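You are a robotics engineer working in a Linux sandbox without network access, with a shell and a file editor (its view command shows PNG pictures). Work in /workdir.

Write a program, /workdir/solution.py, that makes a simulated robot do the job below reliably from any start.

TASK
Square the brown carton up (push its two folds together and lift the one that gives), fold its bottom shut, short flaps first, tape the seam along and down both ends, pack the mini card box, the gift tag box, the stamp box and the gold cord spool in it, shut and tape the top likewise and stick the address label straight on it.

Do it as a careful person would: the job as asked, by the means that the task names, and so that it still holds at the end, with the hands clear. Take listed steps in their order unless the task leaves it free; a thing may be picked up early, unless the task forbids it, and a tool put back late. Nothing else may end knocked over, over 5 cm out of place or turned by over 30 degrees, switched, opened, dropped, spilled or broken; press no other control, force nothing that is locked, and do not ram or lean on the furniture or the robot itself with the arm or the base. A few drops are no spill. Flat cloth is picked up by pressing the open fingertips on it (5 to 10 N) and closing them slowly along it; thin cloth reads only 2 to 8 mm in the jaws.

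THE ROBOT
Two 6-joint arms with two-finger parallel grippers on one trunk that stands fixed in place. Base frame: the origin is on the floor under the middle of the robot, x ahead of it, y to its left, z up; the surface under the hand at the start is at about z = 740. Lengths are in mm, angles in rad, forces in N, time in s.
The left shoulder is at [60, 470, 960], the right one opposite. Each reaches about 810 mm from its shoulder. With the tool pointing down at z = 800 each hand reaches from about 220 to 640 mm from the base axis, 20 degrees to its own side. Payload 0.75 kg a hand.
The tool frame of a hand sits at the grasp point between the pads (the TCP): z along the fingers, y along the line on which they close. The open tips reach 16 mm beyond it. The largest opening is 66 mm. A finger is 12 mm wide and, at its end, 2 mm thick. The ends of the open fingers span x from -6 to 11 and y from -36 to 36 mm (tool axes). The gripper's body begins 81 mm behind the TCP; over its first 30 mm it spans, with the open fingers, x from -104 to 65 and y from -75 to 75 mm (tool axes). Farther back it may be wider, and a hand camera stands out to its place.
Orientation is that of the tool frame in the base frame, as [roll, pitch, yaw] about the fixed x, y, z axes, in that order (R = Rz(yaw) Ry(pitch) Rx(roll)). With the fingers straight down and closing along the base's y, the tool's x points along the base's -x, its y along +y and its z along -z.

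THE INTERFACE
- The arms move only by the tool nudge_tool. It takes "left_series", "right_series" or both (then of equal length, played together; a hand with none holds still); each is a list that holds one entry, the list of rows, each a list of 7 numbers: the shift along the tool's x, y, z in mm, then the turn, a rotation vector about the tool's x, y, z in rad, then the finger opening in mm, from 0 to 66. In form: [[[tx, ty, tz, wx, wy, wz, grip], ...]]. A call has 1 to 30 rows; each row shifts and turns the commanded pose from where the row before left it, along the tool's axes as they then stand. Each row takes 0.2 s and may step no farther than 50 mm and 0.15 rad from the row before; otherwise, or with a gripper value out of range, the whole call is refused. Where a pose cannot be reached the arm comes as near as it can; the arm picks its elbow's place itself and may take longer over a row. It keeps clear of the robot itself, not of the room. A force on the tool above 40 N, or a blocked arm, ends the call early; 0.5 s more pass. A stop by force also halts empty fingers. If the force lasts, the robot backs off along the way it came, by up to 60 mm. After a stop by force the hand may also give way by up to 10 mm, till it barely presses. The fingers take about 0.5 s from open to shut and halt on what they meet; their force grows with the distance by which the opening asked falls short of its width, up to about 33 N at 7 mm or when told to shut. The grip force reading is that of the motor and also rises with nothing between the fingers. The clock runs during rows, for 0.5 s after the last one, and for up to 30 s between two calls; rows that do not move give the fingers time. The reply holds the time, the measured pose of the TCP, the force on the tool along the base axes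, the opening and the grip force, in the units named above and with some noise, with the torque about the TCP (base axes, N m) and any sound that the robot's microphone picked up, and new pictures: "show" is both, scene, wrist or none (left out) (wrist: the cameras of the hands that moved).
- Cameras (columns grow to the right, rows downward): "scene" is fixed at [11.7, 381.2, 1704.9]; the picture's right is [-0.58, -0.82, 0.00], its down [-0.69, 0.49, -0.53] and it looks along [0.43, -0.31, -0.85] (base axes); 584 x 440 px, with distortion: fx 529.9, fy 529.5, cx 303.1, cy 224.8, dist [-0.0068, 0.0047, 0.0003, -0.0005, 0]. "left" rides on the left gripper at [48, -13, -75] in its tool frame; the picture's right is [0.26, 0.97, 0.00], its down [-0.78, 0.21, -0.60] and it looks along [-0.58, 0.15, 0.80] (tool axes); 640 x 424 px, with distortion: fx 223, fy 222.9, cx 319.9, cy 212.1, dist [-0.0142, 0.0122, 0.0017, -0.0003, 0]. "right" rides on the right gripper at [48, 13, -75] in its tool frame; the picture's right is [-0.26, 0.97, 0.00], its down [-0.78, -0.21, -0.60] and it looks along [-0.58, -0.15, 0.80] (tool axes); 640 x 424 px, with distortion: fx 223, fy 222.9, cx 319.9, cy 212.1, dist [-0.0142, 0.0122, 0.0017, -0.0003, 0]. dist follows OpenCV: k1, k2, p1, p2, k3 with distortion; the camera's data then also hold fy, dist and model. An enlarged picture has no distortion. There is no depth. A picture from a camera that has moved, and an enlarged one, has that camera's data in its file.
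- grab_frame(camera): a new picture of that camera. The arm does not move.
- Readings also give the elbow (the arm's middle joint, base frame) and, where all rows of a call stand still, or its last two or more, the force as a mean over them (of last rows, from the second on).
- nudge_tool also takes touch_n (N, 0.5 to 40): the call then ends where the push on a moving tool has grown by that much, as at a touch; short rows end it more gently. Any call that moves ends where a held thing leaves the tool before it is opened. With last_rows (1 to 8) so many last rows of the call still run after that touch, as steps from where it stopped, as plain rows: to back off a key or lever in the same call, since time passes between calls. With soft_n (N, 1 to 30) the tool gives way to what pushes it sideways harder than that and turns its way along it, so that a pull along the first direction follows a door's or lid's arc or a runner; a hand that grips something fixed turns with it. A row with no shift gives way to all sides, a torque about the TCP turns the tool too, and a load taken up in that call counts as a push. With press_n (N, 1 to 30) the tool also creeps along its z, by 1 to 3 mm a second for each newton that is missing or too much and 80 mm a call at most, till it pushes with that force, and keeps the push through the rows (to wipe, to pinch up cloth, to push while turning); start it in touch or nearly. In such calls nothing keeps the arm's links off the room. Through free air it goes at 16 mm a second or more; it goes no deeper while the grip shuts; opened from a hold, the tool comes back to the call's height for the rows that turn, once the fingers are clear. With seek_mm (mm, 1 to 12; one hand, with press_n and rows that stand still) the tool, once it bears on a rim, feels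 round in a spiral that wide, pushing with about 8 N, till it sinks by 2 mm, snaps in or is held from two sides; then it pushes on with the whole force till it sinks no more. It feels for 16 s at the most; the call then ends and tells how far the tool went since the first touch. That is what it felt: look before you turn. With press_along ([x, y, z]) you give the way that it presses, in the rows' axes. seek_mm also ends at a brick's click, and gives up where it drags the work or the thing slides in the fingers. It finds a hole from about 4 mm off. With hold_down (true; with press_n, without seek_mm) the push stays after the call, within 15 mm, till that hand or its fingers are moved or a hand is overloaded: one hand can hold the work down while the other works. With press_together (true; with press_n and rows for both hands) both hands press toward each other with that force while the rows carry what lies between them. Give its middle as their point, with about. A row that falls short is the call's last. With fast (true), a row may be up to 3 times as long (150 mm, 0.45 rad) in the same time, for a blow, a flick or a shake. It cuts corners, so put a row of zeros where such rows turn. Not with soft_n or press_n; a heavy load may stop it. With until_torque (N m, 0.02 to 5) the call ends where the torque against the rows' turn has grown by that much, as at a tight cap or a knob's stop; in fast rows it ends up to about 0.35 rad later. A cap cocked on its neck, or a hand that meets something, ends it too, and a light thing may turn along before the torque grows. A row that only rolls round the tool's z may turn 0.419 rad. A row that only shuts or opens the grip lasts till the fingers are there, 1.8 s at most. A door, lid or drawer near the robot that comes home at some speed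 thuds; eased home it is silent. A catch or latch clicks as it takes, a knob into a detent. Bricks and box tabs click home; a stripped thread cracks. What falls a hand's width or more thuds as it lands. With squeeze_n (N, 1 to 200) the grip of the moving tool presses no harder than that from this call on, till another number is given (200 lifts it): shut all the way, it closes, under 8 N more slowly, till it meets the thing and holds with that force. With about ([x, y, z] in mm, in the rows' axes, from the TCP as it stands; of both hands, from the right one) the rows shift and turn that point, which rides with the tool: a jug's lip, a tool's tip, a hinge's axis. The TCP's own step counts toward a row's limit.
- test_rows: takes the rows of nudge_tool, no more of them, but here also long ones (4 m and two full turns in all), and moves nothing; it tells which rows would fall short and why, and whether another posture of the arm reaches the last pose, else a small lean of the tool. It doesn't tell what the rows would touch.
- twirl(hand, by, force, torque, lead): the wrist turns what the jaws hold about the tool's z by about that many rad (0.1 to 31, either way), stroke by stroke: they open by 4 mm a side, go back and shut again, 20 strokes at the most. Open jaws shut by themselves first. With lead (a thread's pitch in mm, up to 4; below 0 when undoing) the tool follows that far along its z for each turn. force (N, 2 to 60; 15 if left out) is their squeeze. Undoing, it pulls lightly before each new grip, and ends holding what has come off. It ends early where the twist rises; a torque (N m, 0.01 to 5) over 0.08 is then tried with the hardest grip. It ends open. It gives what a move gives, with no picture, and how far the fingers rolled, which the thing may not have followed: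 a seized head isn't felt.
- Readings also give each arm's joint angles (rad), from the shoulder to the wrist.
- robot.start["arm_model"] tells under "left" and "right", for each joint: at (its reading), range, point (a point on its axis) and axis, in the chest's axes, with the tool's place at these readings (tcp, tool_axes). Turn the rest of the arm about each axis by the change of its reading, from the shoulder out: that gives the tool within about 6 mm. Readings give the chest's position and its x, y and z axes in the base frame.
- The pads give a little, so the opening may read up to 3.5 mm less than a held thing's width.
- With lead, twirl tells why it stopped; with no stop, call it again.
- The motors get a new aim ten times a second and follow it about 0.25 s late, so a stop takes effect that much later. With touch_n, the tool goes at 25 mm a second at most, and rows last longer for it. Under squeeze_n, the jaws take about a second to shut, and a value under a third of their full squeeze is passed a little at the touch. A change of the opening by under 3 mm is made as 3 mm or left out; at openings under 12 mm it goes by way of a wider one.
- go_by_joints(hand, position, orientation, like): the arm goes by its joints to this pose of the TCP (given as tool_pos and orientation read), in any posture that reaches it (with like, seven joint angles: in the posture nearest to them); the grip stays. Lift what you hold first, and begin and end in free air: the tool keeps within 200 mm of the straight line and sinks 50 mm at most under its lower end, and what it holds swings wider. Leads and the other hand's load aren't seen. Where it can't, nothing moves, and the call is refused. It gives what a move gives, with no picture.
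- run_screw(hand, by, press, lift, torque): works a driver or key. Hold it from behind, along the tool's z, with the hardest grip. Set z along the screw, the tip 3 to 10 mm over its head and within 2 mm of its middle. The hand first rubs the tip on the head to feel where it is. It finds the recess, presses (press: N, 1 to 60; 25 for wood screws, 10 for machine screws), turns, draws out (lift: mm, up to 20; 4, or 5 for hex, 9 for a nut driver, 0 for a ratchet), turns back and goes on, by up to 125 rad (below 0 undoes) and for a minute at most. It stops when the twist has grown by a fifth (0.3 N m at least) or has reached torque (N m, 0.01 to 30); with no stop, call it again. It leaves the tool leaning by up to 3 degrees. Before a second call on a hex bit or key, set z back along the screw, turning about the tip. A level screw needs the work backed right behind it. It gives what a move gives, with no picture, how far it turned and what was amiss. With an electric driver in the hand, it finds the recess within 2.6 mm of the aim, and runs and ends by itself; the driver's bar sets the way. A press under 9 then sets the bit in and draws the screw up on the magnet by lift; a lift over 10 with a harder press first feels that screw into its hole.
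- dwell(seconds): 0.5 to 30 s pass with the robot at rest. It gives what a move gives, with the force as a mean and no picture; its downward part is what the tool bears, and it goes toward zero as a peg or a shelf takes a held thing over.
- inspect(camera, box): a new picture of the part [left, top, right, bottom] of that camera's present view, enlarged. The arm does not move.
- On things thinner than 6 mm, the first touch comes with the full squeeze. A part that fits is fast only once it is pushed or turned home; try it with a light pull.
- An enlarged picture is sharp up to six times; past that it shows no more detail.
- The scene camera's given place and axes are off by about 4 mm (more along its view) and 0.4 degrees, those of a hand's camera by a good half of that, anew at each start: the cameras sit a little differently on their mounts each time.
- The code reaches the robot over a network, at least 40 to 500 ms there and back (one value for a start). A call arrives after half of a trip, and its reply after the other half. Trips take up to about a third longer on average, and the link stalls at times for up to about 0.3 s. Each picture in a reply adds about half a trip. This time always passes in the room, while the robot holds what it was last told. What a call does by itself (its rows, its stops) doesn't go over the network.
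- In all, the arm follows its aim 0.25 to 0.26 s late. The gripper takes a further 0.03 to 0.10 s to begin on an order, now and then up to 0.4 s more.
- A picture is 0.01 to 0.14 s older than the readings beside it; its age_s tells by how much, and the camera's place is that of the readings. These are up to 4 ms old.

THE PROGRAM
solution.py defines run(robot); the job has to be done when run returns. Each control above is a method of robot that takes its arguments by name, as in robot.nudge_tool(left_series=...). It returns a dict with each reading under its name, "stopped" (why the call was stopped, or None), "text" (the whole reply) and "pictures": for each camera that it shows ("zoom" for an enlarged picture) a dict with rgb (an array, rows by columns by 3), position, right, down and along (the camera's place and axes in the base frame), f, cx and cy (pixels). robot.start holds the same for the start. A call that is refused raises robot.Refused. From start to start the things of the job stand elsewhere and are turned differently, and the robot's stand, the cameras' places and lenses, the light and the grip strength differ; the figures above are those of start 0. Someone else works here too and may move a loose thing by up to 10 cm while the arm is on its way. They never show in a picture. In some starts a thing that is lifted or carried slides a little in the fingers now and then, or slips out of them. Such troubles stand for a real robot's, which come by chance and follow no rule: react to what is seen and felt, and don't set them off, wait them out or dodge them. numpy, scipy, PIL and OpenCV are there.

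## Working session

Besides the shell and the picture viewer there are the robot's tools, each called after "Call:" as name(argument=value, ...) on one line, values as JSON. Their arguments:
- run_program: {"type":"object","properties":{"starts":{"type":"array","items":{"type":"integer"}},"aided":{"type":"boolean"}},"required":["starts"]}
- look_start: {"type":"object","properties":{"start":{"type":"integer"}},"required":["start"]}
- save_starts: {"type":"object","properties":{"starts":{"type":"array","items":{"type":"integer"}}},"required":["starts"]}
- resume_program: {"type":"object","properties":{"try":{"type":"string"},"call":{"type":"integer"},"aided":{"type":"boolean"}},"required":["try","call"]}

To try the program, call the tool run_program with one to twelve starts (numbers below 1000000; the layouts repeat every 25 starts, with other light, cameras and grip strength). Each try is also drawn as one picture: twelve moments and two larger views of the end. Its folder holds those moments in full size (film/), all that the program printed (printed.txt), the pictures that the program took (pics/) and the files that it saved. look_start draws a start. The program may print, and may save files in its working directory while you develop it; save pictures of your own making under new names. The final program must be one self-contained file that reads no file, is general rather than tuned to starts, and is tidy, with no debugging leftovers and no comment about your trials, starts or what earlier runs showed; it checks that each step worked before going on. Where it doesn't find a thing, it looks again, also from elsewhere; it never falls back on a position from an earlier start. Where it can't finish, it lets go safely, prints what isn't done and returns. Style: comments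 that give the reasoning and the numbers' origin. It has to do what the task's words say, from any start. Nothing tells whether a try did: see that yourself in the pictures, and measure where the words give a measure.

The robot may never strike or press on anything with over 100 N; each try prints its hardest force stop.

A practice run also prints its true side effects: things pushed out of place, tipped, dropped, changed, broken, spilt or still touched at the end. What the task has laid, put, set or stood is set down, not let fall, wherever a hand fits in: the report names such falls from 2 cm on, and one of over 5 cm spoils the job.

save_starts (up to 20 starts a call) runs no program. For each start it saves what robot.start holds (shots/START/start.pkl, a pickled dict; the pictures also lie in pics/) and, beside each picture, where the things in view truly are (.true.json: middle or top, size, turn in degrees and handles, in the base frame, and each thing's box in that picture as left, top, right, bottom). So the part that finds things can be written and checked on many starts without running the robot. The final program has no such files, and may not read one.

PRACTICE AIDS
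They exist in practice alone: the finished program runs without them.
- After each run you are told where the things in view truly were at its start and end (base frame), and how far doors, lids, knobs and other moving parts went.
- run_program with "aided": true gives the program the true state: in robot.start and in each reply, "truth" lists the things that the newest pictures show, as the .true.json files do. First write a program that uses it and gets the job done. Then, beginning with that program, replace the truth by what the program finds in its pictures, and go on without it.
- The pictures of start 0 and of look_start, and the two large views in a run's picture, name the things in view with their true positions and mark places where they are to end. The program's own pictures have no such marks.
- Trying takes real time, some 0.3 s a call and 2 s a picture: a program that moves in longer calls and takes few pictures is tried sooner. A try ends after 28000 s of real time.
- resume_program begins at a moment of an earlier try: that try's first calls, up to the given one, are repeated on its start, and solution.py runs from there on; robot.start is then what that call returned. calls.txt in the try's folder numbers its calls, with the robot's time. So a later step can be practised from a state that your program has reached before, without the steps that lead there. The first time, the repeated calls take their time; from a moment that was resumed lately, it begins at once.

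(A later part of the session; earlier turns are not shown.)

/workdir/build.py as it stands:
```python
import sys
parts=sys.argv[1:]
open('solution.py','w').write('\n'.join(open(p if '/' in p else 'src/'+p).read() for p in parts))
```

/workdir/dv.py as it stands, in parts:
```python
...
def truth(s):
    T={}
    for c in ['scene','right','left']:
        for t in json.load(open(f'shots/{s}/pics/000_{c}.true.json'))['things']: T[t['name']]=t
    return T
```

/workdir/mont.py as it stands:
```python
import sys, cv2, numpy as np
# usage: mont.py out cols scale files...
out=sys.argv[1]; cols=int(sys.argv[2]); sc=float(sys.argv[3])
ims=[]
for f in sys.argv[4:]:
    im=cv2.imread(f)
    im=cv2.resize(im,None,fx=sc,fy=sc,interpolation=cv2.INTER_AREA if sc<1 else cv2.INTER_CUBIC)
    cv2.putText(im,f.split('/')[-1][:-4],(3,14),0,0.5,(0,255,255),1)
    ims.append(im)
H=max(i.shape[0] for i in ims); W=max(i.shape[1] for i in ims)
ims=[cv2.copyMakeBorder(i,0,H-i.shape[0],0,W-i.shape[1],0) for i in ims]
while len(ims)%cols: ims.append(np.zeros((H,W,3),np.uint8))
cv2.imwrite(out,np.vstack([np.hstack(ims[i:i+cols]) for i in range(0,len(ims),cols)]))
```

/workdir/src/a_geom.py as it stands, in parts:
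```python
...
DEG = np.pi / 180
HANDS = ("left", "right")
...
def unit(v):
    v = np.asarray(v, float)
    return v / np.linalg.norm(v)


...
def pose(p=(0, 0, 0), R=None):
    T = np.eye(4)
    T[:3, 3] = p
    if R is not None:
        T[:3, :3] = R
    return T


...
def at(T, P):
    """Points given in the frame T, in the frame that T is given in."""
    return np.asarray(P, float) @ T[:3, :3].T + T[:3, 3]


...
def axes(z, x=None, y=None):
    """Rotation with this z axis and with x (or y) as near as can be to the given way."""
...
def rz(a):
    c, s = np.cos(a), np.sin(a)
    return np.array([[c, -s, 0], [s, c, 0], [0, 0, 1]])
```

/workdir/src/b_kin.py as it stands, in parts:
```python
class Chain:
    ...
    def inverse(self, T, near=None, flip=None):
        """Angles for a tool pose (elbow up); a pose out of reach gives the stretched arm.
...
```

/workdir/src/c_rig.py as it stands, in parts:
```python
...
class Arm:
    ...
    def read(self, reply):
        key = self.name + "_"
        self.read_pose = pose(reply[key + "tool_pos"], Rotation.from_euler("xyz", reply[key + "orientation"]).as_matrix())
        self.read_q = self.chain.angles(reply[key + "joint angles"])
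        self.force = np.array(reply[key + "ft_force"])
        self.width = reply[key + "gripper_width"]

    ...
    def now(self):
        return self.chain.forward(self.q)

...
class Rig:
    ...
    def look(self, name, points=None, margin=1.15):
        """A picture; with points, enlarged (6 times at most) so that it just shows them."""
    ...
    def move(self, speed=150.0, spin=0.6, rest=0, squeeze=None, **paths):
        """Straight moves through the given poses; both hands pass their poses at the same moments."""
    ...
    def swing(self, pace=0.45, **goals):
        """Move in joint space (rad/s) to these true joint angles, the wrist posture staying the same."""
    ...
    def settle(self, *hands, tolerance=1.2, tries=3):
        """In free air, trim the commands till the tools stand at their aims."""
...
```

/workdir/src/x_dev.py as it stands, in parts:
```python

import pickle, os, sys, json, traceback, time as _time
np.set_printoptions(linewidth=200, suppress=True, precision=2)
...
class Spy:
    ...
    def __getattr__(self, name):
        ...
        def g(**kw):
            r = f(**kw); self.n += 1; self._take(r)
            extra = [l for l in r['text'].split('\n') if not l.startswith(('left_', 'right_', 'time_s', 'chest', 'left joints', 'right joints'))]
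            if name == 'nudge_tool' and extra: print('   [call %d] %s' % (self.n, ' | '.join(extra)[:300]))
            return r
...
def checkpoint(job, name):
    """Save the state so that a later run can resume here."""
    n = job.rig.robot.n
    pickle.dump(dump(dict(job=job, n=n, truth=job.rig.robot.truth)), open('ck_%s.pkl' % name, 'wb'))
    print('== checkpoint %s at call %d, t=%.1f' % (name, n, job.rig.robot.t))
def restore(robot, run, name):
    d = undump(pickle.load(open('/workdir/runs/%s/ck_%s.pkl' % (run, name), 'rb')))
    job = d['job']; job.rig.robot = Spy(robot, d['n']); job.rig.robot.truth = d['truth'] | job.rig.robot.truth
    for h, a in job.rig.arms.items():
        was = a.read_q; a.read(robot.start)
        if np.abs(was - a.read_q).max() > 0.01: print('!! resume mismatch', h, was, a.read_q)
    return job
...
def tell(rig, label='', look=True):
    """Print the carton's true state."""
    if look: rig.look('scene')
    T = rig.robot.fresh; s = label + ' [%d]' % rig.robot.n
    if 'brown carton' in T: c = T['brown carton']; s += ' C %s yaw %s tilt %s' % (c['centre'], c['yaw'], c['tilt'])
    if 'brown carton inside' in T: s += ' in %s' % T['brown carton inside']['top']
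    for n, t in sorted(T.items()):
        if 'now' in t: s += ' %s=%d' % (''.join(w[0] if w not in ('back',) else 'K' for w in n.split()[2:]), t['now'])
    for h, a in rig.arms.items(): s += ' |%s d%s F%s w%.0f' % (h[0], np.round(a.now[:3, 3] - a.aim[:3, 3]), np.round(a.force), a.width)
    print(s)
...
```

```bash
cd /workdir && cat > src/x_main.py <<'EOF'
class Job: pass
def tip(p,z,x=None,y=None):
    R=axes(z,x=x,y=y); return pose(np.array(p,float)-16*R[:,2],R)
def run(robot):
    job=restore(robot,'008_start10','cal'); rig=job.rig
    def go(**k): rig.swing(**{h:rig.arms[h].chain.inverse(T,flip=False) for h,T in k.items()}); rig.settle(*k)
    C=pose([498,40,740],rz(-90*DEG))
    rig.left.grip=rig.right.grip=0
    zl=unit([0.3,-0.45,-1]); zr=unit([0.3,-0.62,-1])
    L=lambda x,z,zz=zl:tip(at(C,[x,-10,z]),zz,x=-X)
    R=lambda x,z,zz=zr:tip(at(C,[x,-10,z]),zz,x=-X)
    go(left=L(-125,80),right=R(285,80))
    rig.move(left=L(-122,12),right=R(285,12)); rig.settle(*HANDS); tell(rig,'near')
    rig.move(left=L(-122,1),right=R(285,4),speed=30,rest=2); tell(rig,'down')
    checkpoint(job,'down')
    for d in (0,8,16,24,32):
        rig.move(left=L(-108+d,1),right=R(270-d,4+d*0.6),speed=20,rest=2); tell(rig,'deeper%d'%d)
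    rig.look('scene',at(C,[[230,-80,0],[300,30,40]]))
    rig.look('scene',at(C,[[-140,-80,0],[-80,30,40]]))
    rig.look('left');rig.look('right')
EOF
python3 build.py a_geom.py b_kin.py c_rig.py d_cal.py x_dev.py x_main.py
```

```text
(no output)
```

Call:
resume_program(try="008_start10", call=31, aided=true)

```text
start 10: the program ran to its end; ended at 64 s after 24 calls; force stops 0; side effects: swap left is still touched; picture: runs/011_start10/film.png
truly, at the start (base frame, mm): brown carton middle [498.0, 40.0, 742.0], turned -90.0 degrees; mini card box middle [588.0, 295.0, 761.0], turned -88.0 degrees; brown carton inside top [453.0, 40.0, 823.0], turned -90.0 degrees; gift tag box middle [498.0, 290.0, 758.0], turned -93.0 degrees; stamp box middle [410.0, 338.0, 759.0], turned -86.0 degrees; gold cord spool middle [410.0, 243.0, 761.0], turned 90.0 degrees; address label middle [447.0, -495.0, 815.0], turned -90.0 degrees; goods tray middle [498.0, 295.0, 745.0], turned -90.0 degrees; brown carton back bottom flap middle [407.0, -120.0, 751.0], turned to 0.0 degrees (shut 90.0, open 0.0); brown carton right bottom flap middle [411.0, -150.0, 745.0], turned to -0.0 degrees (shut 90.0, open 0.0); brown carton front bottom flap middle [407.0, 40.0, 742.0], turned to 0.0 degrees (shut 90.0, open 0.0); brown carton left bottom flap middle [411.0, 70.0, 748.0], turned to 0.0 degrees (shut 90.0, open 0.0); brown carton back wall middle [498.0, -120.0, 751.0], turned to 178.0 degrees (shut 90.0, open 0.0); brown carton right wall middle [498.0, -150.0, 745.0], turned to 2.0 degrees (shut 90.0, open 0.0); brown carton left wall middle [498.0, 70.0, 748.0], turned to 2.0 degrees (shut 90.0, open 0.0); brown carton back top flap middle [589.0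, -120.0, 751.0], turned to 0.0 degrees (shut 90.0, open 0.0)
truly, at the end (base frame, mm): brown carton middle [498.0, 8.0, 742.0], turned -87.0 degrees; mini card box middle [588.0, 295.0, 761.0], turned -88.0 degrees; gift tag box middle [498.0, 290.0, 758.0], turned -93.0 degrees; stamp box middle [410.0, 338.0, 759.0], turned -86.0 degrees; gold cord spool middle [410.0, 243.0, 761.0], turned 90.0 degrees; address label middle [447.0, -495.0, 815.0], turned -90.0 degrees; brown carton right wall middle [507.0, -183.0, 745.0], turned to 2.0 degrees (shut 90.0, open 0.0); brown carton back wall middle [506.0, -152.0, 751.0], turned to 178.0 degrees (shut 90.0, open 0.0); brown carton right bottom flap middle [420.0, -186.0, 745.0], turned to -0.0 degrees (shut 90.0, open 0.0); brown carton back bottom flap middle [414.0, -156.0, 751.0], turned to 0.0 degrees (shut 90.0, open 0.0); brown carton left wall middle [497.0, 38.0, 748.0], turned to 2.0 degrees (shut 90.0, open 0.0); brown carton left bottom flap middle [410.0, 34.0, 748.0], turned to 0.0 degrees (shut 90.0, open 0.0); brown carton right top flap middle [594.0, -178.0, 745.0], turned to -0.0 degrees (shut 90.0, open 0.0); brown carton back top flap middle [597.0, -148.0, 751.0], turned to 0.0 degrees (shut 90.0, open 0.0); brown carton left top flap middle [584.0, 42.0, 748.0], turned to 0.0 degrees (shut 90.0, open 0.0); brown carton front bottom flap middle [407.0, 3.0, 742.0], turned to 0.0 degrees (shut 90.0, open 0.0)
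truly, parts that move: brown carton back bottom flap turns from 90 (shut) to 0 (open) degrees: 0 at the start, 0 to 0 on the way, 0 at the end; brown carton right bottom flap turns from 90 (shut) to 0 (open) degrees: -0 at the start, -0 to -0 on the way, -0 at the end; brown carton front bottom flap turns from 90 (shut) to 0 (open) degrees: 0 at the start, 0 to 0 on the way, 0 at the end; brown carton left bottom flap turns from 90 (shut) to 0 (open) degrees: 0 at the start, 0 to 0 on the way, 0 at the end; brown carton back wall turns from 90 (shut) to 0 (open) degrees: 178 at the start, 178 to 178 on the way, 178 at the end; brown carton right wall turns from 90 (shut) to 0 (open) degrees: 2 at the start, 2 to 2 on the way, 2 at the end; brown carton left wall turns from 90 (shut) to 0 (open) degrees: 2 at the start, 2 to 2 on the way, 2 at the end; brown carton back top flap turns from 90 (shut) to 0 (open) degrees: 0 at the start, 0 to 0 on the way, 0 at the end
near [39] C [498.0, 40.0, 742.0] yaw -90.0 tilt 0 in [453.0, 40.0, 823.0] Kbf=0 Kw=178 lbf=0 lw=2 rbf=0 rtf=0 rw=2 |l d[ 1.  1. -0.] F[ 0.  1. -6.] w0 |r d[-0. -0. -1.] F[2. 3. 2.] w0
down [41] C [498.0, 40.0, 742.0] yaw -90.0 tilt 0 in [453.0, 40.0, 823.0] Kbf=0 Kw=178 lbf=0 lw=2 rbf=0 rtf=0 rw=2 |l d[2. 0. 2.] F[-6.  4.  4.] w0 |r d[-0.  0. -1.] F[-9. -7.  4.] w0
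== checkpoint down at call 41, t=54.8
deeper0 [43] C [499.0, 40.0, 742.0] yaw -90.0 tilt 0 in [455.0, 40.0, 824.0] Kbf=0 Kw=178 lbf=0 ltf=0 lw=2 rbf=0 rtf=0 rw=2 |l d[4. 4. 1.] F[-7.  8.  4.] w0 |r d[ 4. -6.  3.] F[-10. -10.   5.] w0
deeper8 [45] C [502.0, 36.0, 742.0] yaw -91.0 tilt 0 in [458.0, 37.0, 823.0] Kbf=0 Kw=178 lbf=0 ltf=0 lw=2 rbf=0 rtf=0 rw=2 |l d[8. 8. 1.] F[-7.  9.  5.] w0 |r d[  6. -10.   3.] F[ -9. -11.   4.] w0
deeper16 [47] C [498.0, 20.0, 742.0] yaw -88.0 tilt 0 in [454.0, 18.0, 823.0] Kbf=0 Ktf=0 Kw=178 lbf=0 ltf=0 lw=2 rbf=0 rtf=0 rw=2 |l d[3. 1. 3.] F[-7.  6.  4.] w0 |r d[ 2. -1.  4.] F[-7. -8.  2.] w0
deeper24 [49] C [498.0, 12.0, 742.0] yaw -87.0 tilt 0 in [453.0, 10.0, 823.0] Kbf=0 Ktf=0 Kw=178 lbf=0 ltf=0 lw=2 rbf=0 rtf=0 rw=2 |l d[4. 0. 4.] F[-6.  6.  3.] w0 |r d[1. 0. 5.] F[-9. -9.  3.] w0
deeper32 [51] C [498.0, 8.0, 742.0] yaw -87.0 tilt 0 Kbf=0 Ktf=0 Kw=178 fbf=0 lbf=0 ltf=0 lw=2 rbf=0 rtf=0 rw=2 |l d[5. 1. 5.] F[-4.  3.  4.] w0 |r d[3. 1. 4.] F[-1. -3.  1.] w0
```

```bash
cd /workdir && ls runs/011_start10/pics runs/009_start10/pics/*zoom* runs/010_start10/pics; python3 mont.py v/a.png 2 1 runs/009_start10/pics/053_zoom.png $(ls runs/011_start10/pics/*zoom.png) runs/010_start10/pics/*zoom.png
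```

```text
runs/009_start10/pics/053_zoom.json
runs/009_start10/pics/053_zoom.png

runs/010_start10/pics:
055_zoom.json
055_zoom.png
057_scene.json
057_scene.png
059_scene.json
059_scene.png
061_scene.json
061_scene.png
063_scene.json
063_scene.png
065_scene.json
065_scene.png
067_scene.json
067_scene.png
068_zoom.json
068_zoom.png

runs/011_start10/pics:
038_scene.json
038_scene.png
047_scene.json
047_scene.png
049_scene.json
049_scene.png
051_scene.json
051_scene.png
053_scene.json
053_scene.png
055_scene.json
055_scene.png
057_scene.json
057_scene.png
059_scene.json
059_scene.png
060_zoom.json
060_zoom.png
061_zoom.json
061_zoom.png
062_left.json
062_left.png
063_right.json
063_right.png
```

View /workdir/v/a.png

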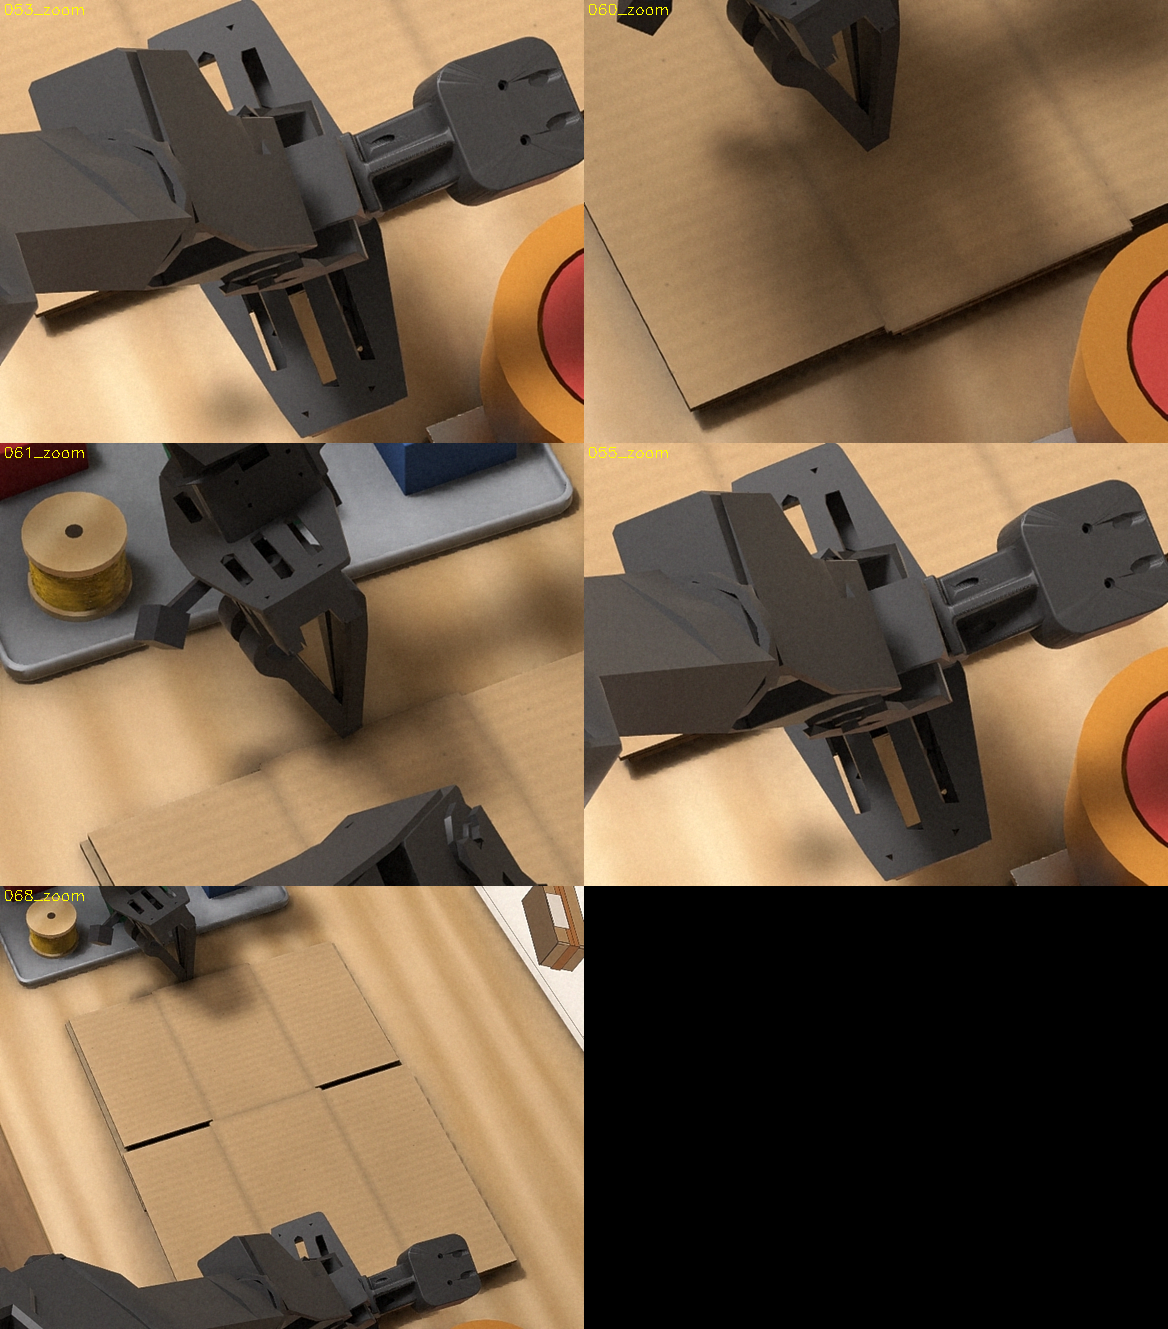

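```bash
cd /workdir && cat > src/x_main.py <<'EOF'
class Job: pass
def tip(p,z,x=None,y=None):
    R=axes(z,x=x,y=y); return pose(np.array(p,float)-16*R[:,2],R)
def run(robot):
    job=restore(robot,'008_start10','cal'); rig=job.rig
    def go(**k): rig.swing(**{h:rig.arms[h].chain.inverse(T,flip=False) for h,T in k.items()}); rig.settle(*k)
    rig.left.grip=rig.right.grip=0
    for name,zl,zr in (('a',[0.3,-0.45,-1],[0.3,-0.42,-1]),('b',[0.4,0.3,-1],[0.3,-0.42,-1]),('c',[0.3,-0.1,-1],[0.3,-0.1,-1])):
        rig.look('scene'); c=rig.robot.truth['brown carton']
        C=pose(c['centre'][:2]+[740],rz(c['yaw']*DEG))
        L=lambda x,z,y=0:tip(at(C,[x,-10+y,z]),zl,x=-X)
        R=lambda x,z,y=0:tip(at(C,[x,-10+y,z]),zr,x=-X)
        go(left=L(-125,60),right=R(285,60))
        rig.move(left=L(-122,12),right=R(285,12)); rig.settle(*HANDS)
        rig.move(left=L(-122,0),right=R(285,0),speed=30,rest=2); tell(rig,name+' down')
        for d in (15,30,45):
            rig.move(left=L(-110+d,-1,-0.6*d),right=R(272-d,0,-0.4*d),speed=25,rest=2); tell(rig,'deeper%d'%d)
        for u in (10,25,40):
            rig.move(right=R(272-d,u,-0.4*d),speed=25,rest=2); tell(rig,'up%d'%u)
        if rig.robot.truth['brown carton left wall']['now']>5: break
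        rig.move(right=R(272-d,0,-0.4*d),speed=40)
        rig.move(left=[L(-122,3),L(-122,60)],right=[R(283,3),R(283,60)],speed=60)
EOF
python3 build.py a_geom.py b_kin.py c_rig.py d_cal.py x_dev.py x_main.py
```

```text
(no output)
```

Call:
resume_program(try="008_start10", call=31, aided=true)

```text
start 10: the program ran to its end; ended at 124 s after 72 calls; force stops 1, the hardest at 40 N; side effects: none; picture: runs/012_start10/film.png
truly, at the start (base frame, mm): brown carton middle [498.0, 40.0, 742.0], turned -90.0 degrees; mini card box middle [588.0, 295.0, 761.0], turned -88.0 degrees; brown carton inside top [453.0, 40.0, 823.0], turned -90.0 degrees; gift tag box middle [498.0, 290.0, 758.0], turned -93.0 degrees; stamp box middle [410.0, 338.0, 759.0], turned -86.0 degrees; gold cord spool middle [410.0, 243.0, 761.0], turned 90.0 degrees; address label middle [447.0, -495.0, 815.0], turned -90.0 degrees; goods tray middle [498.0, 295.0, 745.0], turned -90.0 degrees; brown carton back bottom flap middle [407.0, -120.0, 751.0], turned to 0.0 degrees (shut 90.0, open 0.0); brown carton right bottom flap middle [411.0, -150.0, 745.0], turned to -0.0 degrees (shut 90.0, open 0.0); brown carton front bottom flap middle [407.0, 40.0, 742.0], turned to 0.0 degrees (shut 90.0, open 0.0); brown carton left bottom flap middle [411.0, 70.0, 748.0], turned to 0.0 degrees (shut 90.0, open 0.0); brown carton back wall middle [498.0, -120.0, 751.0], turned to 178.0 degrees (shut 90.0, open 0.0); brown carton right wall middle [498.0, -150.0, 745.0], turned to 2.0 degrees (shut 90.0, open 0.0); brown carton left wall middle [498.0, 70.0, 748.0], turned to 2.0 degrees (shut 90.0, open 0.0); brown carton back top flap middle [589.0, -120.0,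 751.0], turned to 0.0 degrees (shut 90.0, open 0.0)
truly, at the end (base frame, mm): brown carton middle [482.0, -23.0, 742.0], turned -78.0 degrees; mini card box middle [588.0, 295.0, 761.0], turned -88.0 degrees; brown carton inside top [438.0, -31.0, 823.0], turned -78.0 degrees; gift tag box middle [498.0, 290.0, 758.0], turned -93.0 degrees; stamp box middle [410.0, 338.0, 759.0], turned -86.0 degrees; gold cord spool middle [410.0, 243.0, 761.0], turned 90.0 degrees; address label middle [447.0, -495.0, 815.0], turned -90.0 degrees; red tape gun middle [542.0, -352.0, 769.0], turned -7.0 degrees; brown carton left wall middle [476.0, 7.0, 748.0], turned to 2.0 degrees (shut 90.0, open 0.0); brown carton left bottom flap middle [390.0, -11.0, 748.0], turned to 0.0 degrees (shut 90.0, open 0.0); brown carton right bottom flap middle [434.0, -226.0, 745.0], turned to 0.0 degrees (shut 90.0, open 0.0); brown carton back wall middle [514.0, -179.0, 751.0], turned to 178.0 degrees (shut 90.0, open 0.0); brown carton left top flap middle [561.0, 24.0, 748.0], turned to 0.0 degrees (shut 90.0, open 0.0); brown carton back bottom flap middle [424.0, -197.0, 751.0], turned to 0.0 degrees (shut 90.0, open 0.0); brown carton front bottom flap middle [392.0, -41.0, 742.0], turned to 0.0 degrees (shut 90.0, open 0.0); brown carton back top flap middle [603.0, -161.0, 751.0], turned to 0.0 degrees (shut 90.0, open 0.0)
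truly, parts that move: brown carton back bottom flap turns from 90 (shut) to 0 (open) degrees: 0 at the start, 0 to 0 on the way, 0 at the end; brown carton right bottom flap turns from 90 (shut) to 0 (open) degrees: -0 at the start, -0 to -0 on the way, 0 at the end; brown carton front bottom flap turns from 90 (shut) to 0 (open) degrees: 0 at the start, 0 to 0 on the way, 0 at the end; brown carton left bottom flap turns from 90 (shut) to 0 (open) degrees: 0 at the start, 0 to 0 on the way, 0 at the end; brown carton back wall turns from 90 (shut) to 0 (open) degrees: 178 at the start, 178 to 178 on the way, 178 at the end; brown carton right wall turns from 90 (shut) to 0 (open) degrees: 2 at the start, 2 to 2 on the way, 2 at the end; brown carton left wall turns from 90 (shut) to 0 (open) degrees: 2 at the start, 2 to 2 on the way, 2 at the end; brown carton back top flap turns from 90 (shut) to 0 (open) degrees: 0 at the start, 0 to 0 on the way, 0 at the end
, 823.0] Kbf=0 Kw=178 fbf=0 lbf=0 ltf=0 lw=2 rbf=0 rw=2 |l d[ 4. -7. 19.] F[-7. 14.  2.] w0 |r d[4. 2. 8.] F[ 7.  3. -4.] w0
   [call 77] stops so far: 1, the hardest at 40 N
   [call 78] stops so far: 1, the hardest at 40 N
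   [call 80] stops so far: 1, the hardest at 40 N
   [call 81] stops so far: 1, the hardest at 40 N
   [call 82] stops so far: 1, the hardest at 40 N
   [call 83] stops so far: 1, the hardest at 40 N
   [call 84] stops so far: 1, the hardest at 40 N
   [call 85] stops so far: 1, the hardest at 40 N
   [call 86] stops so far: 1, the hardest at 40 N
   [call 87] stops so far: 1, the hardest at 40 N
   [call 88] stops so far: 1, the hardest at 40 N
c down [89] C [483.0, -23.0, 742.0] yaw -78.0 tilt 0 in [439.0, -32.0, 823.0] Kbf=0 Kw=178 fbf=0 lbf=0 ltf=0 lw=2 rbf=0 rw=2 |l d[ 1. -3.  2.] F[-5.  6.  2.] w0 |r d[1. 1. 1.] F[-2. -2.  4.] w0
   [call 90] stops so far: 1, the hardest at 40 N
deeper15 [91] C [486.0, -25.0, 742.0] yaw -79.0 tilt 0 in [443.0, -34.0, 823.0] Kbf=0 Kw=178 fbf=0 lbf=0 ltf=0 lw=2 rbf=0 rw=2 |l d[10. 15.  1.] F[-10.  18.   7.] w0 |r d[  8. -23.   2.] F[ -8. -12.   4.] w0
   [call 92] stops so far: 1, the hardest at 40 N
deeper30 [93] C [490.0, -27.0, 742.0] yaw -81.0 tilt 0 in [446.0, -34.0, 823.0] Kbf=0 Kw=178 fbf=0 lbf=0 ltf=0 lw=2 rbf=0 rw=2 |l d[22. 31.  1.] F[-10.  25.   9.] w0 |r d[ 15. -40.   2.] F[10. -9.  2.] w0
   [call 94] stops so far: 1, the hardest at 40 N
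deeper45 [95] C [493.0, -30.0, 742.0] yaw -82.0 tilt 0 in [449.0, -37.0, 823.0] Kbf=0 Kw=178 fbf=0 lbf=0 ltf=0 lw=2 rbf=0 rw=2 |l d[33. 45.  1.] F[-14.  33.  13.] w0 |r d[ 20. -57.   3.] F[ 13. -15.  -1.] w0
   [call 96] stops so far: 1, the hardest at 40 N
up10 [97] C [493.0, -31.0, 743.0] yaw -82.0 tilt 1 in [449.0, -36.0, 825.0] Kbf=0 Kw=178 fbf=0 lbf=0 ltf=0 lw=2 rbf=0 rw=2 |l d[34. 44.  1.] F[-10.  29.  12.] w0 |r d[ 19. -57.  -3.] F[ 14. -15.  -6.] w0
   [call 98] stops so far: 1, the hardest at 40 N
up25 [99] C [493.0, -31.0, 748.0] yaw -82.0 tilt 3 in [448.0, -33.0, 829.0] Kbf=0 Kw=178 fbf=0 lbf=0 ltf=0 lw=2 rbf=0 rw=2 |l d[34. 44.  1.] F[-9. 28. 11.] w0 |r d[ 19. -57.  -1.] F[ 10. -15.  -6.] w0
   [call 100] stops so far: 1, the hardest at 40 N
up40 [101] C [493.0, -31.0, 753.0] yaw -82.0 tilt 6 in [448.0, -29.0, 834.0] Kbf=0 Kw=178 fbf=0 lbf=0 ltf=0 lw=2 rbf=0 rw=2 |l d[34. 44.  0.] F[-9. 28. 10.] w0 |r d[ 20. -55.   1.] F[  3. -17.  -4.] w0
   [call 102] stops so far: 1, the hardest at 40 N
   [call 103] stops so far: 1, the hardest at 40 N
```

```bash
cd /workdir && grep -v "stops so far: 1, the hardest at 40 N$" runs/012_start10/printed.txt | sed 's/Kbf=0//;s/[flr][bt]f=0 //g' | cut -c1-330 | head -24
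```

```text
a down [42] C [498.0, 40.0, 742.0] yaw -90.0 tilt 0 in [453.0, 40.0, 823.0] Kw=178 lw=2 rw=2 |l d[1. 0. 2.] F[-7.  3.  4.] w0 |r d[1. 0. 2.] F[-7. -5.  4.] w0
deeper15 [44] C [502.0, 41.0, 743.0] yaw -90.0 tilt 1 in [457.0, 40.0, 825.0]  Kw=178 lw=2 rw=2 |l d[14. 18.  1.] F[-7. 12.  4.] w0 |r d[  9. -19.   3.] F[ -8. -14.   4.] w0
deeper30 [46] C [503.0, 41.0, 743.0] yaw -91.0 tilt 1 in [458.0, 40.0, 825.0]  Kw=178 lw=2 rw=2 |l d[25. 33.  2.] F[-6. 16.  5.] w0 |r d[ 15. -34.   3.] F[-10. -21.   6.] w0
deeper45 [48] C [504.0, 40.0, 743.0] yaw -90.0 tilt 1 in [459.0, 40.0, 825.0]  Kw=178 lw=2 rw=2 |l d[34. 47.  1.] F[-8. 26. 10.] w0 |r d[ 23. -50.   3.] F[-10. -27.   8.] w0
up10 [50] C [491.0, -6.0, 744.0] yaw -84.0 tilt 1  Ktf=0 Kw=178 lw=2 rw=2 |l d[ 1. -3.  4.] F[-6.  7.  4.] w0 |r d[-3.  0.  2.] F[-2. -1. -4.] w0
up25 [52] C [491.0, -7.0, 742.0] yaw -84.0 tilt 0  Ktf=0 Kw=178 lw=2 rw=2 |l d[ 1. -3.  4.] F[-7.  5.  4.] w0 |r d[-2.  1.  1.] F[ 4.  5. -5.] w0
up40 [54] C [491.0, -7.0, 742.0] yaw -84.0 tilt 0  Ktf=0 Kw=178 lw=2 rw=2 |l d[ 1. -3.  4.] F[-6.  5.  4.] w0 |r d[-2. -0. -0.] F[ 0.  1. -5.] w0
   [call 62] stops so far: 1, the hardest at 40 N | stopped in row 2 (right hand): the force on the tool passed its limit at 40 N (the readings are from after the stop); the commanded pose is now the measured one
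stopped: stopped in row 2 (right hand): the force on the tool passed its limit at 40 N (the readings are from after the stop); the commanded pose is now the measured one
b down [64] C [482.0, -23.0, 742.0] yaw -78.0 tilt 0 in [438.0, -32.0, 824.0]  Kw=178 lw=2 rw=2 |l d[ 4. -3. 13.] F[ 1. -3.  1.] w0 |r d[17.  9. 50.] F[-18.  -6.  34.] w0
deeper15 [66] C [482.0, -23.0, 742.0] yaw -78.0 tilt 0 in [438.0, -32.0, 824.0]  Kw=178 lw=2 rw=2 |l d[ 5. -5. 17.] F[-6. 12.  2.] w0 |r d[ 8.  2. 14.] F[-7. -5.  2.] w0
deeper30 [68] C [482.0, -22.0, 742.0] yaw -78.0 tilt 0 in [439.0, -32.0, 824.0]  Kw=178 lw=2 rw=2 |l d[ 5. -5. 18.] F[-8. 12.  3.] w0 |r d[ 9.  1. 13.] F[-7. -6.  3.] w0
deeper45 [70] C [482.0, -22.0, 742.0] yaw -78.0 tilt 0 in [439.0, -31.0, 823.0]  Ktf=0 Kw=178 lw=2 rw=2 |l d[ 4. -7. 19.] F[-8. 14.  2.] w0 |r d[ 8.  1. 13.] F[-7. -6.  2.] w0
up10 [72] C [482.0, -22.0, 742.0] yaw -78.0 tilt 0 in [439.0, -31.0, 823.0]  Kw=178 lw=2 rw=2 |l d[ 4. -7. 19.] F[-7. 15.  2.] w0 |r d[ 7.  3. 11.] F[ 5.  3. -6.] w0
up25 [74] C [482.0, -22.0, 742.0] yaw -78.0 tilt 0 in [439.0, -31.0, 823.0]  Kw=178 lw=2 rw=2 |l d[ 4. -7. 19.] F[-7. 15.  3.] w0 |r d[ 6.  2. 11.] F[ 9.  6. -5.] w0
up40 [76] C [482.0, -22.0, 742.0] yaw -78.0 tilt 0 in [439.0, -31.0, 823.0]  Kw=178 lw=2 rw=2 |l d[ 4. -7. 19.] F[-7. 14.  2.] w0 |r d[4. 2. 8.] F[ 7.  3. -4.] w0
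c down [89] C [483.0, -23.0, 742.0] yaw -78.0 tilt 0 in [439.0, -32.0, 823.0]  Kw=178 lw=2 rw=2 |l d[ 1. -3.  2.] F[-5.  6.  2.] w0 |r d[1. 1. 1.] F[-2. -2.  4.] w0
deeper15 [91] C [486.0, -25.0, 742.0] yaw -79.0 tilt 0 in [443.0, -34.0, 823.0]  Kw=178 lw=2 rw=2 |l d[10. 15.  1.] F[-10.  18.   7.] w0 |r d[  8. -23.   2.] F[ -8. -12.   4.] w0
deeper30 [93] C [490.0, -27.0, 742.0] yaw -81.0 tilt 0 in [446.0, -34.0, 823.0]  Kw=178 lw=2 rw=2 |l d[22. 31.  1.] F[-10.  25.   9.] w0 |r d[ 15. -40.   2.] F[10. -9.  2.] w0
deeper45 [95] C [493.0, -30.0, 742.0] yaw -82.0 tilt 0 in [449.0, -37.0, 823.0]  Kw=178 lw=2 rw=2 |l d[33. 45.  1.] F[-14.  33.  13.] w0 |r d[ 20. -57.   3.] F[ 13. -15.  -1.] w0
up10 [97] C [493.0, -31.0, 743.0] yaw -82.0 tilt 1 in [449.0, -36.0, 825.0]  Kw=178 lw=2 rw=2 |l d[34. 44.  1.] F[-10.  29.  12.] w0 |r d[ 19. -57.  -3.] F[ 14. -15.  -6.] w0
up25 [99] C [493.0, -31.0, 748.0] yaw -82.0 tilt 3 in [448.0, -33.0, 829.0]  Kw=178 lw=2 rw=2 |l d[34. 44.  1.] F[-9. 28. 11.] w0 |r d[ 19. -57.  -1.] F[ 10. -15.  -6.] w0
up40 [101] C [493.0, -31.0, 753.0] yaw -82.0 tilt 6 in [448.0, -29.0, 834.0]  Kw=178 lw=2 rw=2 |l d[34. 44.  0.] F[-9. 28. 10.] w0 |r d[ 20. -55.   1.] F[  3. -17.  -4.] w0
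```

```bash
cd /workdir
python3 - <<'EOF'
import re
s=open('/workdir/src/x_dev.py').read()
s=s.replace("if not l.startswith(('left_',","if not re.fullmatch(r'stops so far: \\d+, the hardest at \\d+ N', l) and not l.startswith(('left_',").replace("import pickle, os,","import re, pickle, os,")
s=s.replace("""        if 'now' in t: s +=""","""        if 'now' in t and abs(t['now']) > 0.5 and n not in ('brown carton back wall',): s +=""")
open('/workdir/src/x_dev.py','w').write(s)
EOF
cat > src/x_main.py <<'EOF'
class Job: pass
def tip(p,z,x=None,y=None):
    R=axes(z,x=x,y=y); return pose(np.array(p,float)-16*R[:,2],R)
def run(robot):
    job=restore(robot,'008_start10','cal'); rig=job.rig
    def go(**k): rig.swing(**{h:rig.arms[h].chain.inverse(T,flip=False) for h,T in k.items()}); rig.settle(*k)
    rig.left.grip=rig.right.grip=0
    C=pose([498,40,740],rz(-90*DEG))
    zl=unit([0.75,-0.25,-1]); zr=unit([0.3,0.35,-1])
    L=lambda x,y,z:tip(at(C,[x,y,z]),zl,y=X)
    R=lambda x,z,zz=zr:tip(at(C,[x,-10,z]),zz,x=-X)
    print(rig.left.chain.inverse(L(30,-130,5),flip=False)/DEG)
    go(left=L(30,-140,60),right=R(285,60))
    rig.move(left=L(30,-136,14),right=R(285,12)); rig.settle(*HANDS); tell(rig,'near')
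    rig.look('left',[rig.left.now[:3,3]+d for d in (-np.ones(3)*25,np.ones(3)*25)])
    rig.move(left=L(30,-127,3),right=R(285,1),speed=15,rest=2); tell(rig,'down')
    rig.look('left',[rig.left.now[:3,3]+d for d in (-np.ones(3)*25,np.ones(3)*25)])
    rig.move(left=L(30,-127,-7),speed=15,rest=2); tell(rig,'pin')
    rig.look('left',[rig.left.now[:3,3]+d for d in (-np.ones(3)*25,np.ones(3)*25)])
    rig.look('scene',at(C,[[0,-150,0],[70,-100,30]]))
    checkpoint(job,'pin')
    rig.move(right=R(266,1),speed=20,rest=2); tell(rig,'pushed')
    arc=lambda th,r=154:(112+r*np.cos(th*DEG),2+r*np.sin(th*DEG))
    for th in (5,10,20):
        rig.move(right=R(*arc(th)),speed=30,rest=1); tell(rig,'th%d'%th)
EOF
python3 build.py a_geom.py b_kin.py c_rig.py d_cal.py x_dev.py x_main.py
```

```text
(no output)
```

Call:
resume_program(try="008_start10", call=31, aided=true)

```text
start 10: the program ran to its end; ended at 67 s after 25 calls; force stops 0; side effects: swap front bottom is still touched; picture: runs/013_start10/film.png
truly, at the start (base frame, mm): brown carton middle [498.0, 40.0, 742.0], turned -90.0 degrees; mini card box middle [588.0, 295.0, 761.0], turned -88.0 degrees; brown carton inside top [453.0, 40.0, 823.0], turned -90.0 degrees; gift tag box middle [498.0, 290.0, 758.0], turned -93.0 degrees; stamp box middle [410.0, 338.0, 759.0], turned -86.0 degrees; gold cord spool middle [410.0, 243.0, 761.0], turned 90.0 degrees; address label middle [447.0, -495.0, 815.0], turned -90.0 degrees; goods tray middle [498.0, 295.0, 745.0], turned -90.0 degrees; brown carton back bottom flap middle [407.0, -120.0, 751.0], turned to 0.0 degrees (shut 90.0, open 0.0); brown carton right bottom flap middle [411.0, -150.0, 745.0], turned to -0.0 degrees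 (shut 90.0, open 0.0); brown carton front bottom flap middle [407.0, 40.0, 742.0], turned to 0.0 degrees (shut 90.0, open 0.0); brown carton left bottom flap middle [411.0, 70.0, 748.0], turned to 0.0 degrees (shut 90.0, open 0.0); brown carton back wall middle [498.0, -120.0, 751.0], turned to 178.0 degrees (shut 90.0, open 0.0); brown carton right wall middle [498.0, -150.0, 745.0], turned to 2.0 degrees (shut 90.0, open 0.0); brown carton left wall middle [498.0, 70.0, 748.0], turned to 2.0 degrees (shut 90.0, open 0.0); brown carton back top flap middle [589.0, -120.0, 751.0], turned to 0.0 degrees (shut 90.0, open 0.0)
truly, at the end (base frame, mm): brown carton middle [500.0, 39.0, 742.0], turned -89.0 degrees; mini card box middle [588.0, 295.0, 761.0], turned -88.0 degrees; brown carton inside top [456.0, 39.0, 824.0], turned -89.0 degrees; gift tag box middle [498.0, 290.0, 758.0], turned -93.0 degrees; stamp box middle [410.0, 338.0, 759.0], turned -86.0 degrees; gold cord spool middle [410.0, 243.0, 761.0], turned 90.0 degrees; address label middle [447.0, -495.0, 815.0], turned -90.0 degrees; brown carton front bottom flap middle [409.0, 38.0, 742.0], turned to -0.0 degrees (shut 90.0, open 0.0); brown carton left bottom flap middle [413.0, 68.0, 748.0], turned to 0.1 degrees (shut 90.0, open 0.0); brown carton right bottom flap middle [416.0, -152.0, 745.0], turned to -0.0 degrees (shut 90.0, open 0.0); brown carton back wall middle [503.0, -121.0, 751.0], turned to 178.0 degrees (shut 90.0, open 0.0); brown carton back bottom flap middle [411.0, -122.0, 751.0], turned to 0.0 degrees (shut 90.0, open 0.0); red tape gun middle [523.0, -345.0, 769.0], turned 0.0 degrees; brown carton left wall middle [500.0, 69.0, 748.0], turned to 2.0 degrees (shut 90.0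, open 0.0); brown carton right top flap middle [590.0, -150.0, 745.0], turned to -0.0 degrees (shut 90.0, open 0.0); brown carton back top flap middle [594.0, -119.0, 751.0], turned to 0.0 degrees (shut 90.0, open 0.0)
truly, parts that move: brown carton back bottom flap turns from 90 (shut) to 0 (open) degrees: 0 at the start, 0 to 0 on the way, 0 at the end; brown carton right bottom flap turns from 90 (shut) to 0 (open) degrees: -0 at the start, -0 to -0 on the way, -0 at the end; brown carton front bottom flap turns from 90 (shut) to 0 (open) degrees: 0 at the start, 0 to 0 on the way, -0 at the end; brown carton left bottom flap turns from 90 (shut) to 0 (open) degrees: 0 at the start, 0 to 0.1 on the way, 0.1 at the end; brown carton back wall turns from 90 (shut) to 0 (open) degrees: 178 at the start, 178 to 178 on the way, 178 at the end; brown carton right wall turns from 90 (shut) to 0 (open) degrees: 2 at the start, 2 to 2 on the way, 2 at the end; brown carton left wall turns from 90 (shut) to 0 (open) degrees: 2 at the start, 2 to 2 on the way, 2 at the end; brown carton back top flap turns from 90 (shut) to 0 (open) degrees: 0 at the start, 0 to 0 on the way, 0 at the end
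[-66.58  44.    93.22  63.62  31.04 -34.17]
near [40] C [498.0, 40.0, 742.0] yaw -90.0 tilt 0 in [453.0, 40.0, 823.0] lw=2 rw=2 |l d[ 0.  2. -1.] F[-0. -2.  2.] w0 |r d[-1.  1. -0.] F[-7. -1.  1.] w0
down [43] C [498.0, 40.0, 742.0] yaw -90.0 tilt 0 in [453.0, 40.0, 823.0] lw=2 rw=2 |l d[ 1. -2.  2.] F[-4.  7.  4.] w0 |r d[2. 2. 2.] F[-7. -2.  4.] w0
pin [46] C [500.0, 38.0, 742.0] yaw -90.0 tilt 0 in [456.0, 38.0, 824.0] lw=2 rw=2 |l d[ 4. -4. 10.] F[-5.  9. 10.] w0 |r d[2. 2. 2.] F[-7. -3.  3.] w0
== checkpoint pin at call 48, t=60.0
pushed [50] C [500.0, 39.0, 742.0] yaw -90.0 tilt 0 in [456.0, 38.0, 824.0] lw=2 rw=2 |l d[ 4. -5. 10.] F[-5.  8. 10.] w0 |r d[ 5. -6.  4.] F[-8. -7.  4.] w0
th5 [52] C [500.0, 39.0, 742.0] yaw -89.0 tilt 0 in [456.0, 39.0, 824.0] lw=2 rw=2 |l d[ 4. -5. 10.] F[-4.  7. 10.] w0 |r d[ 4. -4.  3.] F[ 4.  0. -5.] w0
th10 [54] C [500.0, 39.0, 742.0] yaw -89.0 tilt 0 in [456.0, 39.0, 824.0] lw=2 rw=2 |l d[ 4. -5. 10.] F[-4.  6. 10.] w0 |r d[3. 1. 4.] F[-0. -1. -6.] w0
th20 [56] C [500.0, 39.0, 742.0] yaw -89.0 tilt 0 in [456.0, 39.0, 824.0] lw=2 rw=2 |l d[ 4. -5. 10.] F[-4.  6. 11.] w0 |r d[2. 1. 4.] F[-1. -1. -5.] w0
```

```bash
cd /workdir && python3 mont.py v/a.png 2 1 $(ls runs/013_start10/pics/*zoom.png|tail -4) $(ls runs/013_start10/pics/*scene.png|tail -2)
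```

```text
(no output)
```

View /workdir/v/a.png

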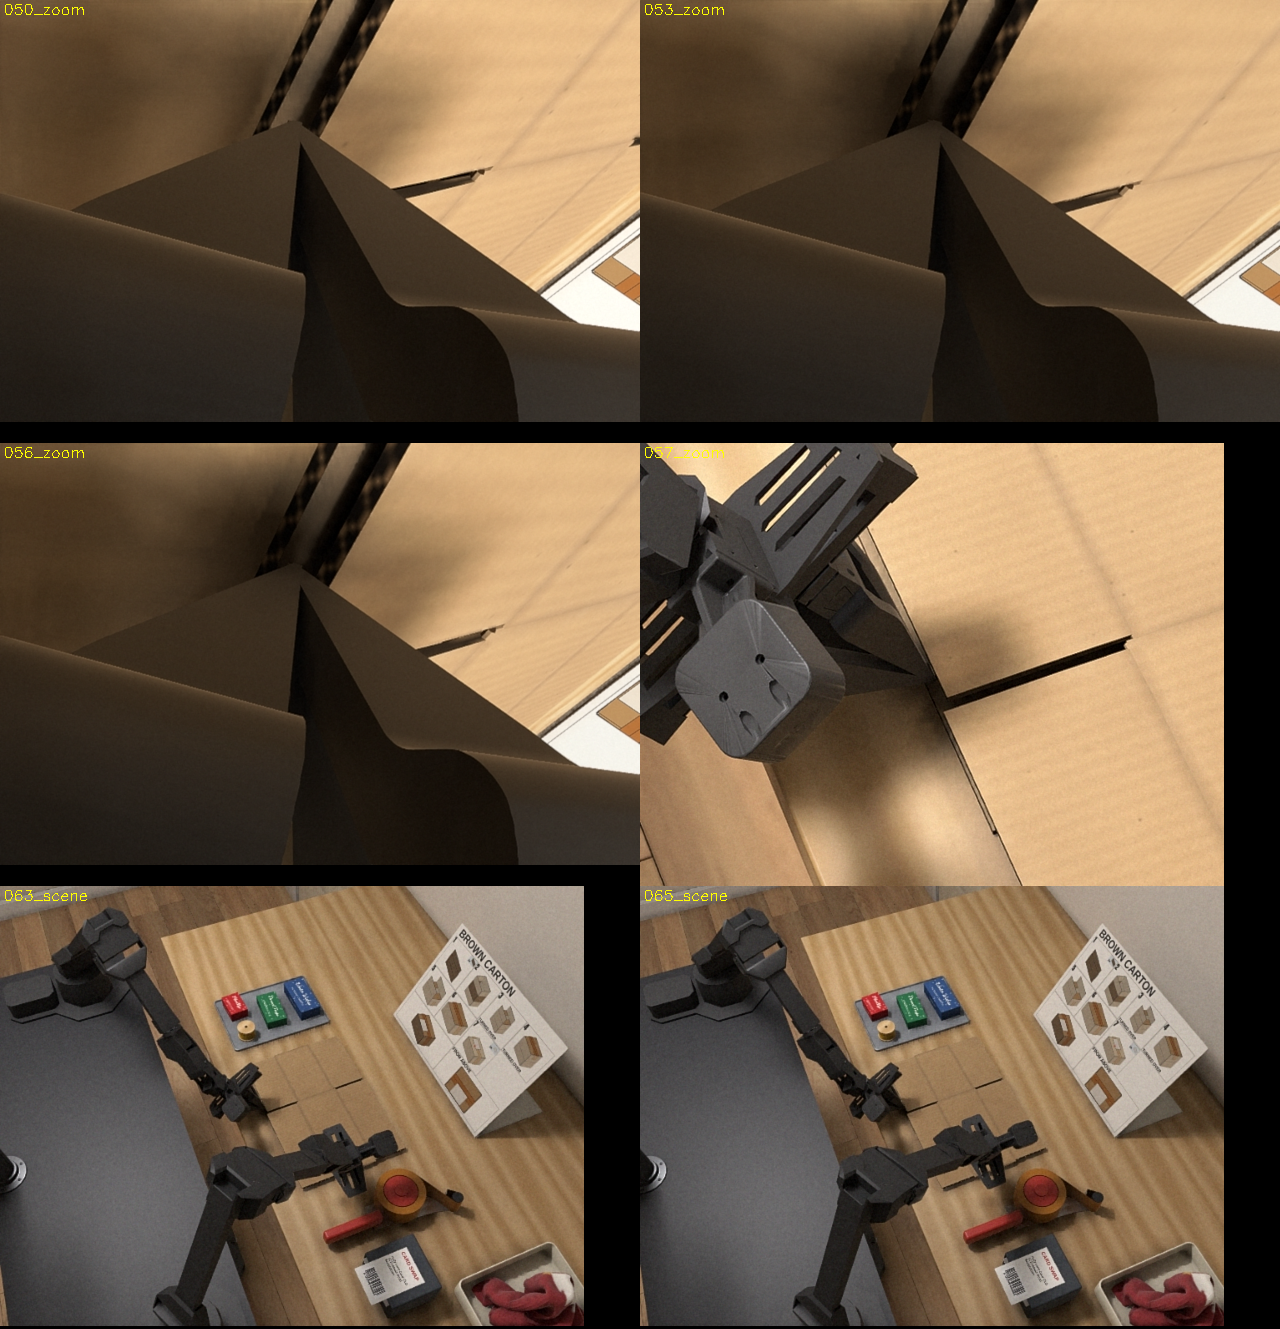

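```bash
cd /workdir && cat > src/x_main.py <<'EOF'
class Job: pass
def tip(p,z,x=None,y=None):
    R=axes(z,x=x,y=y); return pose(np.array(p,float)-16*R[:,2],R)
def run(robot):
    job=restore(robot,'013_start10','pin'); rig=job.rig
    C=pose([500,38,740],rz(-90*DEG))
    zl=unit([0.75,-0.25,-1]); zr=unit([0.3,0.6,-1])
    L=lambda x,y,z:tip(at(C,[x,y,z]),zl,y=X)
    R=lambda x,z,zz=zr:tip(at(C,[x,-10,z]),zz,x=-X)
    rig.move(right=R(283,-2),speed=20,rest=2); tell(rig,'down')
    for x in (268,260,252):
        rig.move(right=R(x,-2),speed=20,rest=2); tell(rig,'pushed%d'%x)
    arc=lambda th,r=144:(110+r*np.cos(th*DEG),-2+r*np.sin(th*DEG))
    for th in (4,8,12,20):
        rig.move(right=R(*arc(th)),speed=30,rest=1); tell(rig,'th%d'%th)
    checkpoint(job,'th20')
EOF
python3 build.py a_geom.py b_kin.py c_rig.py d_cal.py x_dev.py x_main.py
```

```text
(no output)
```

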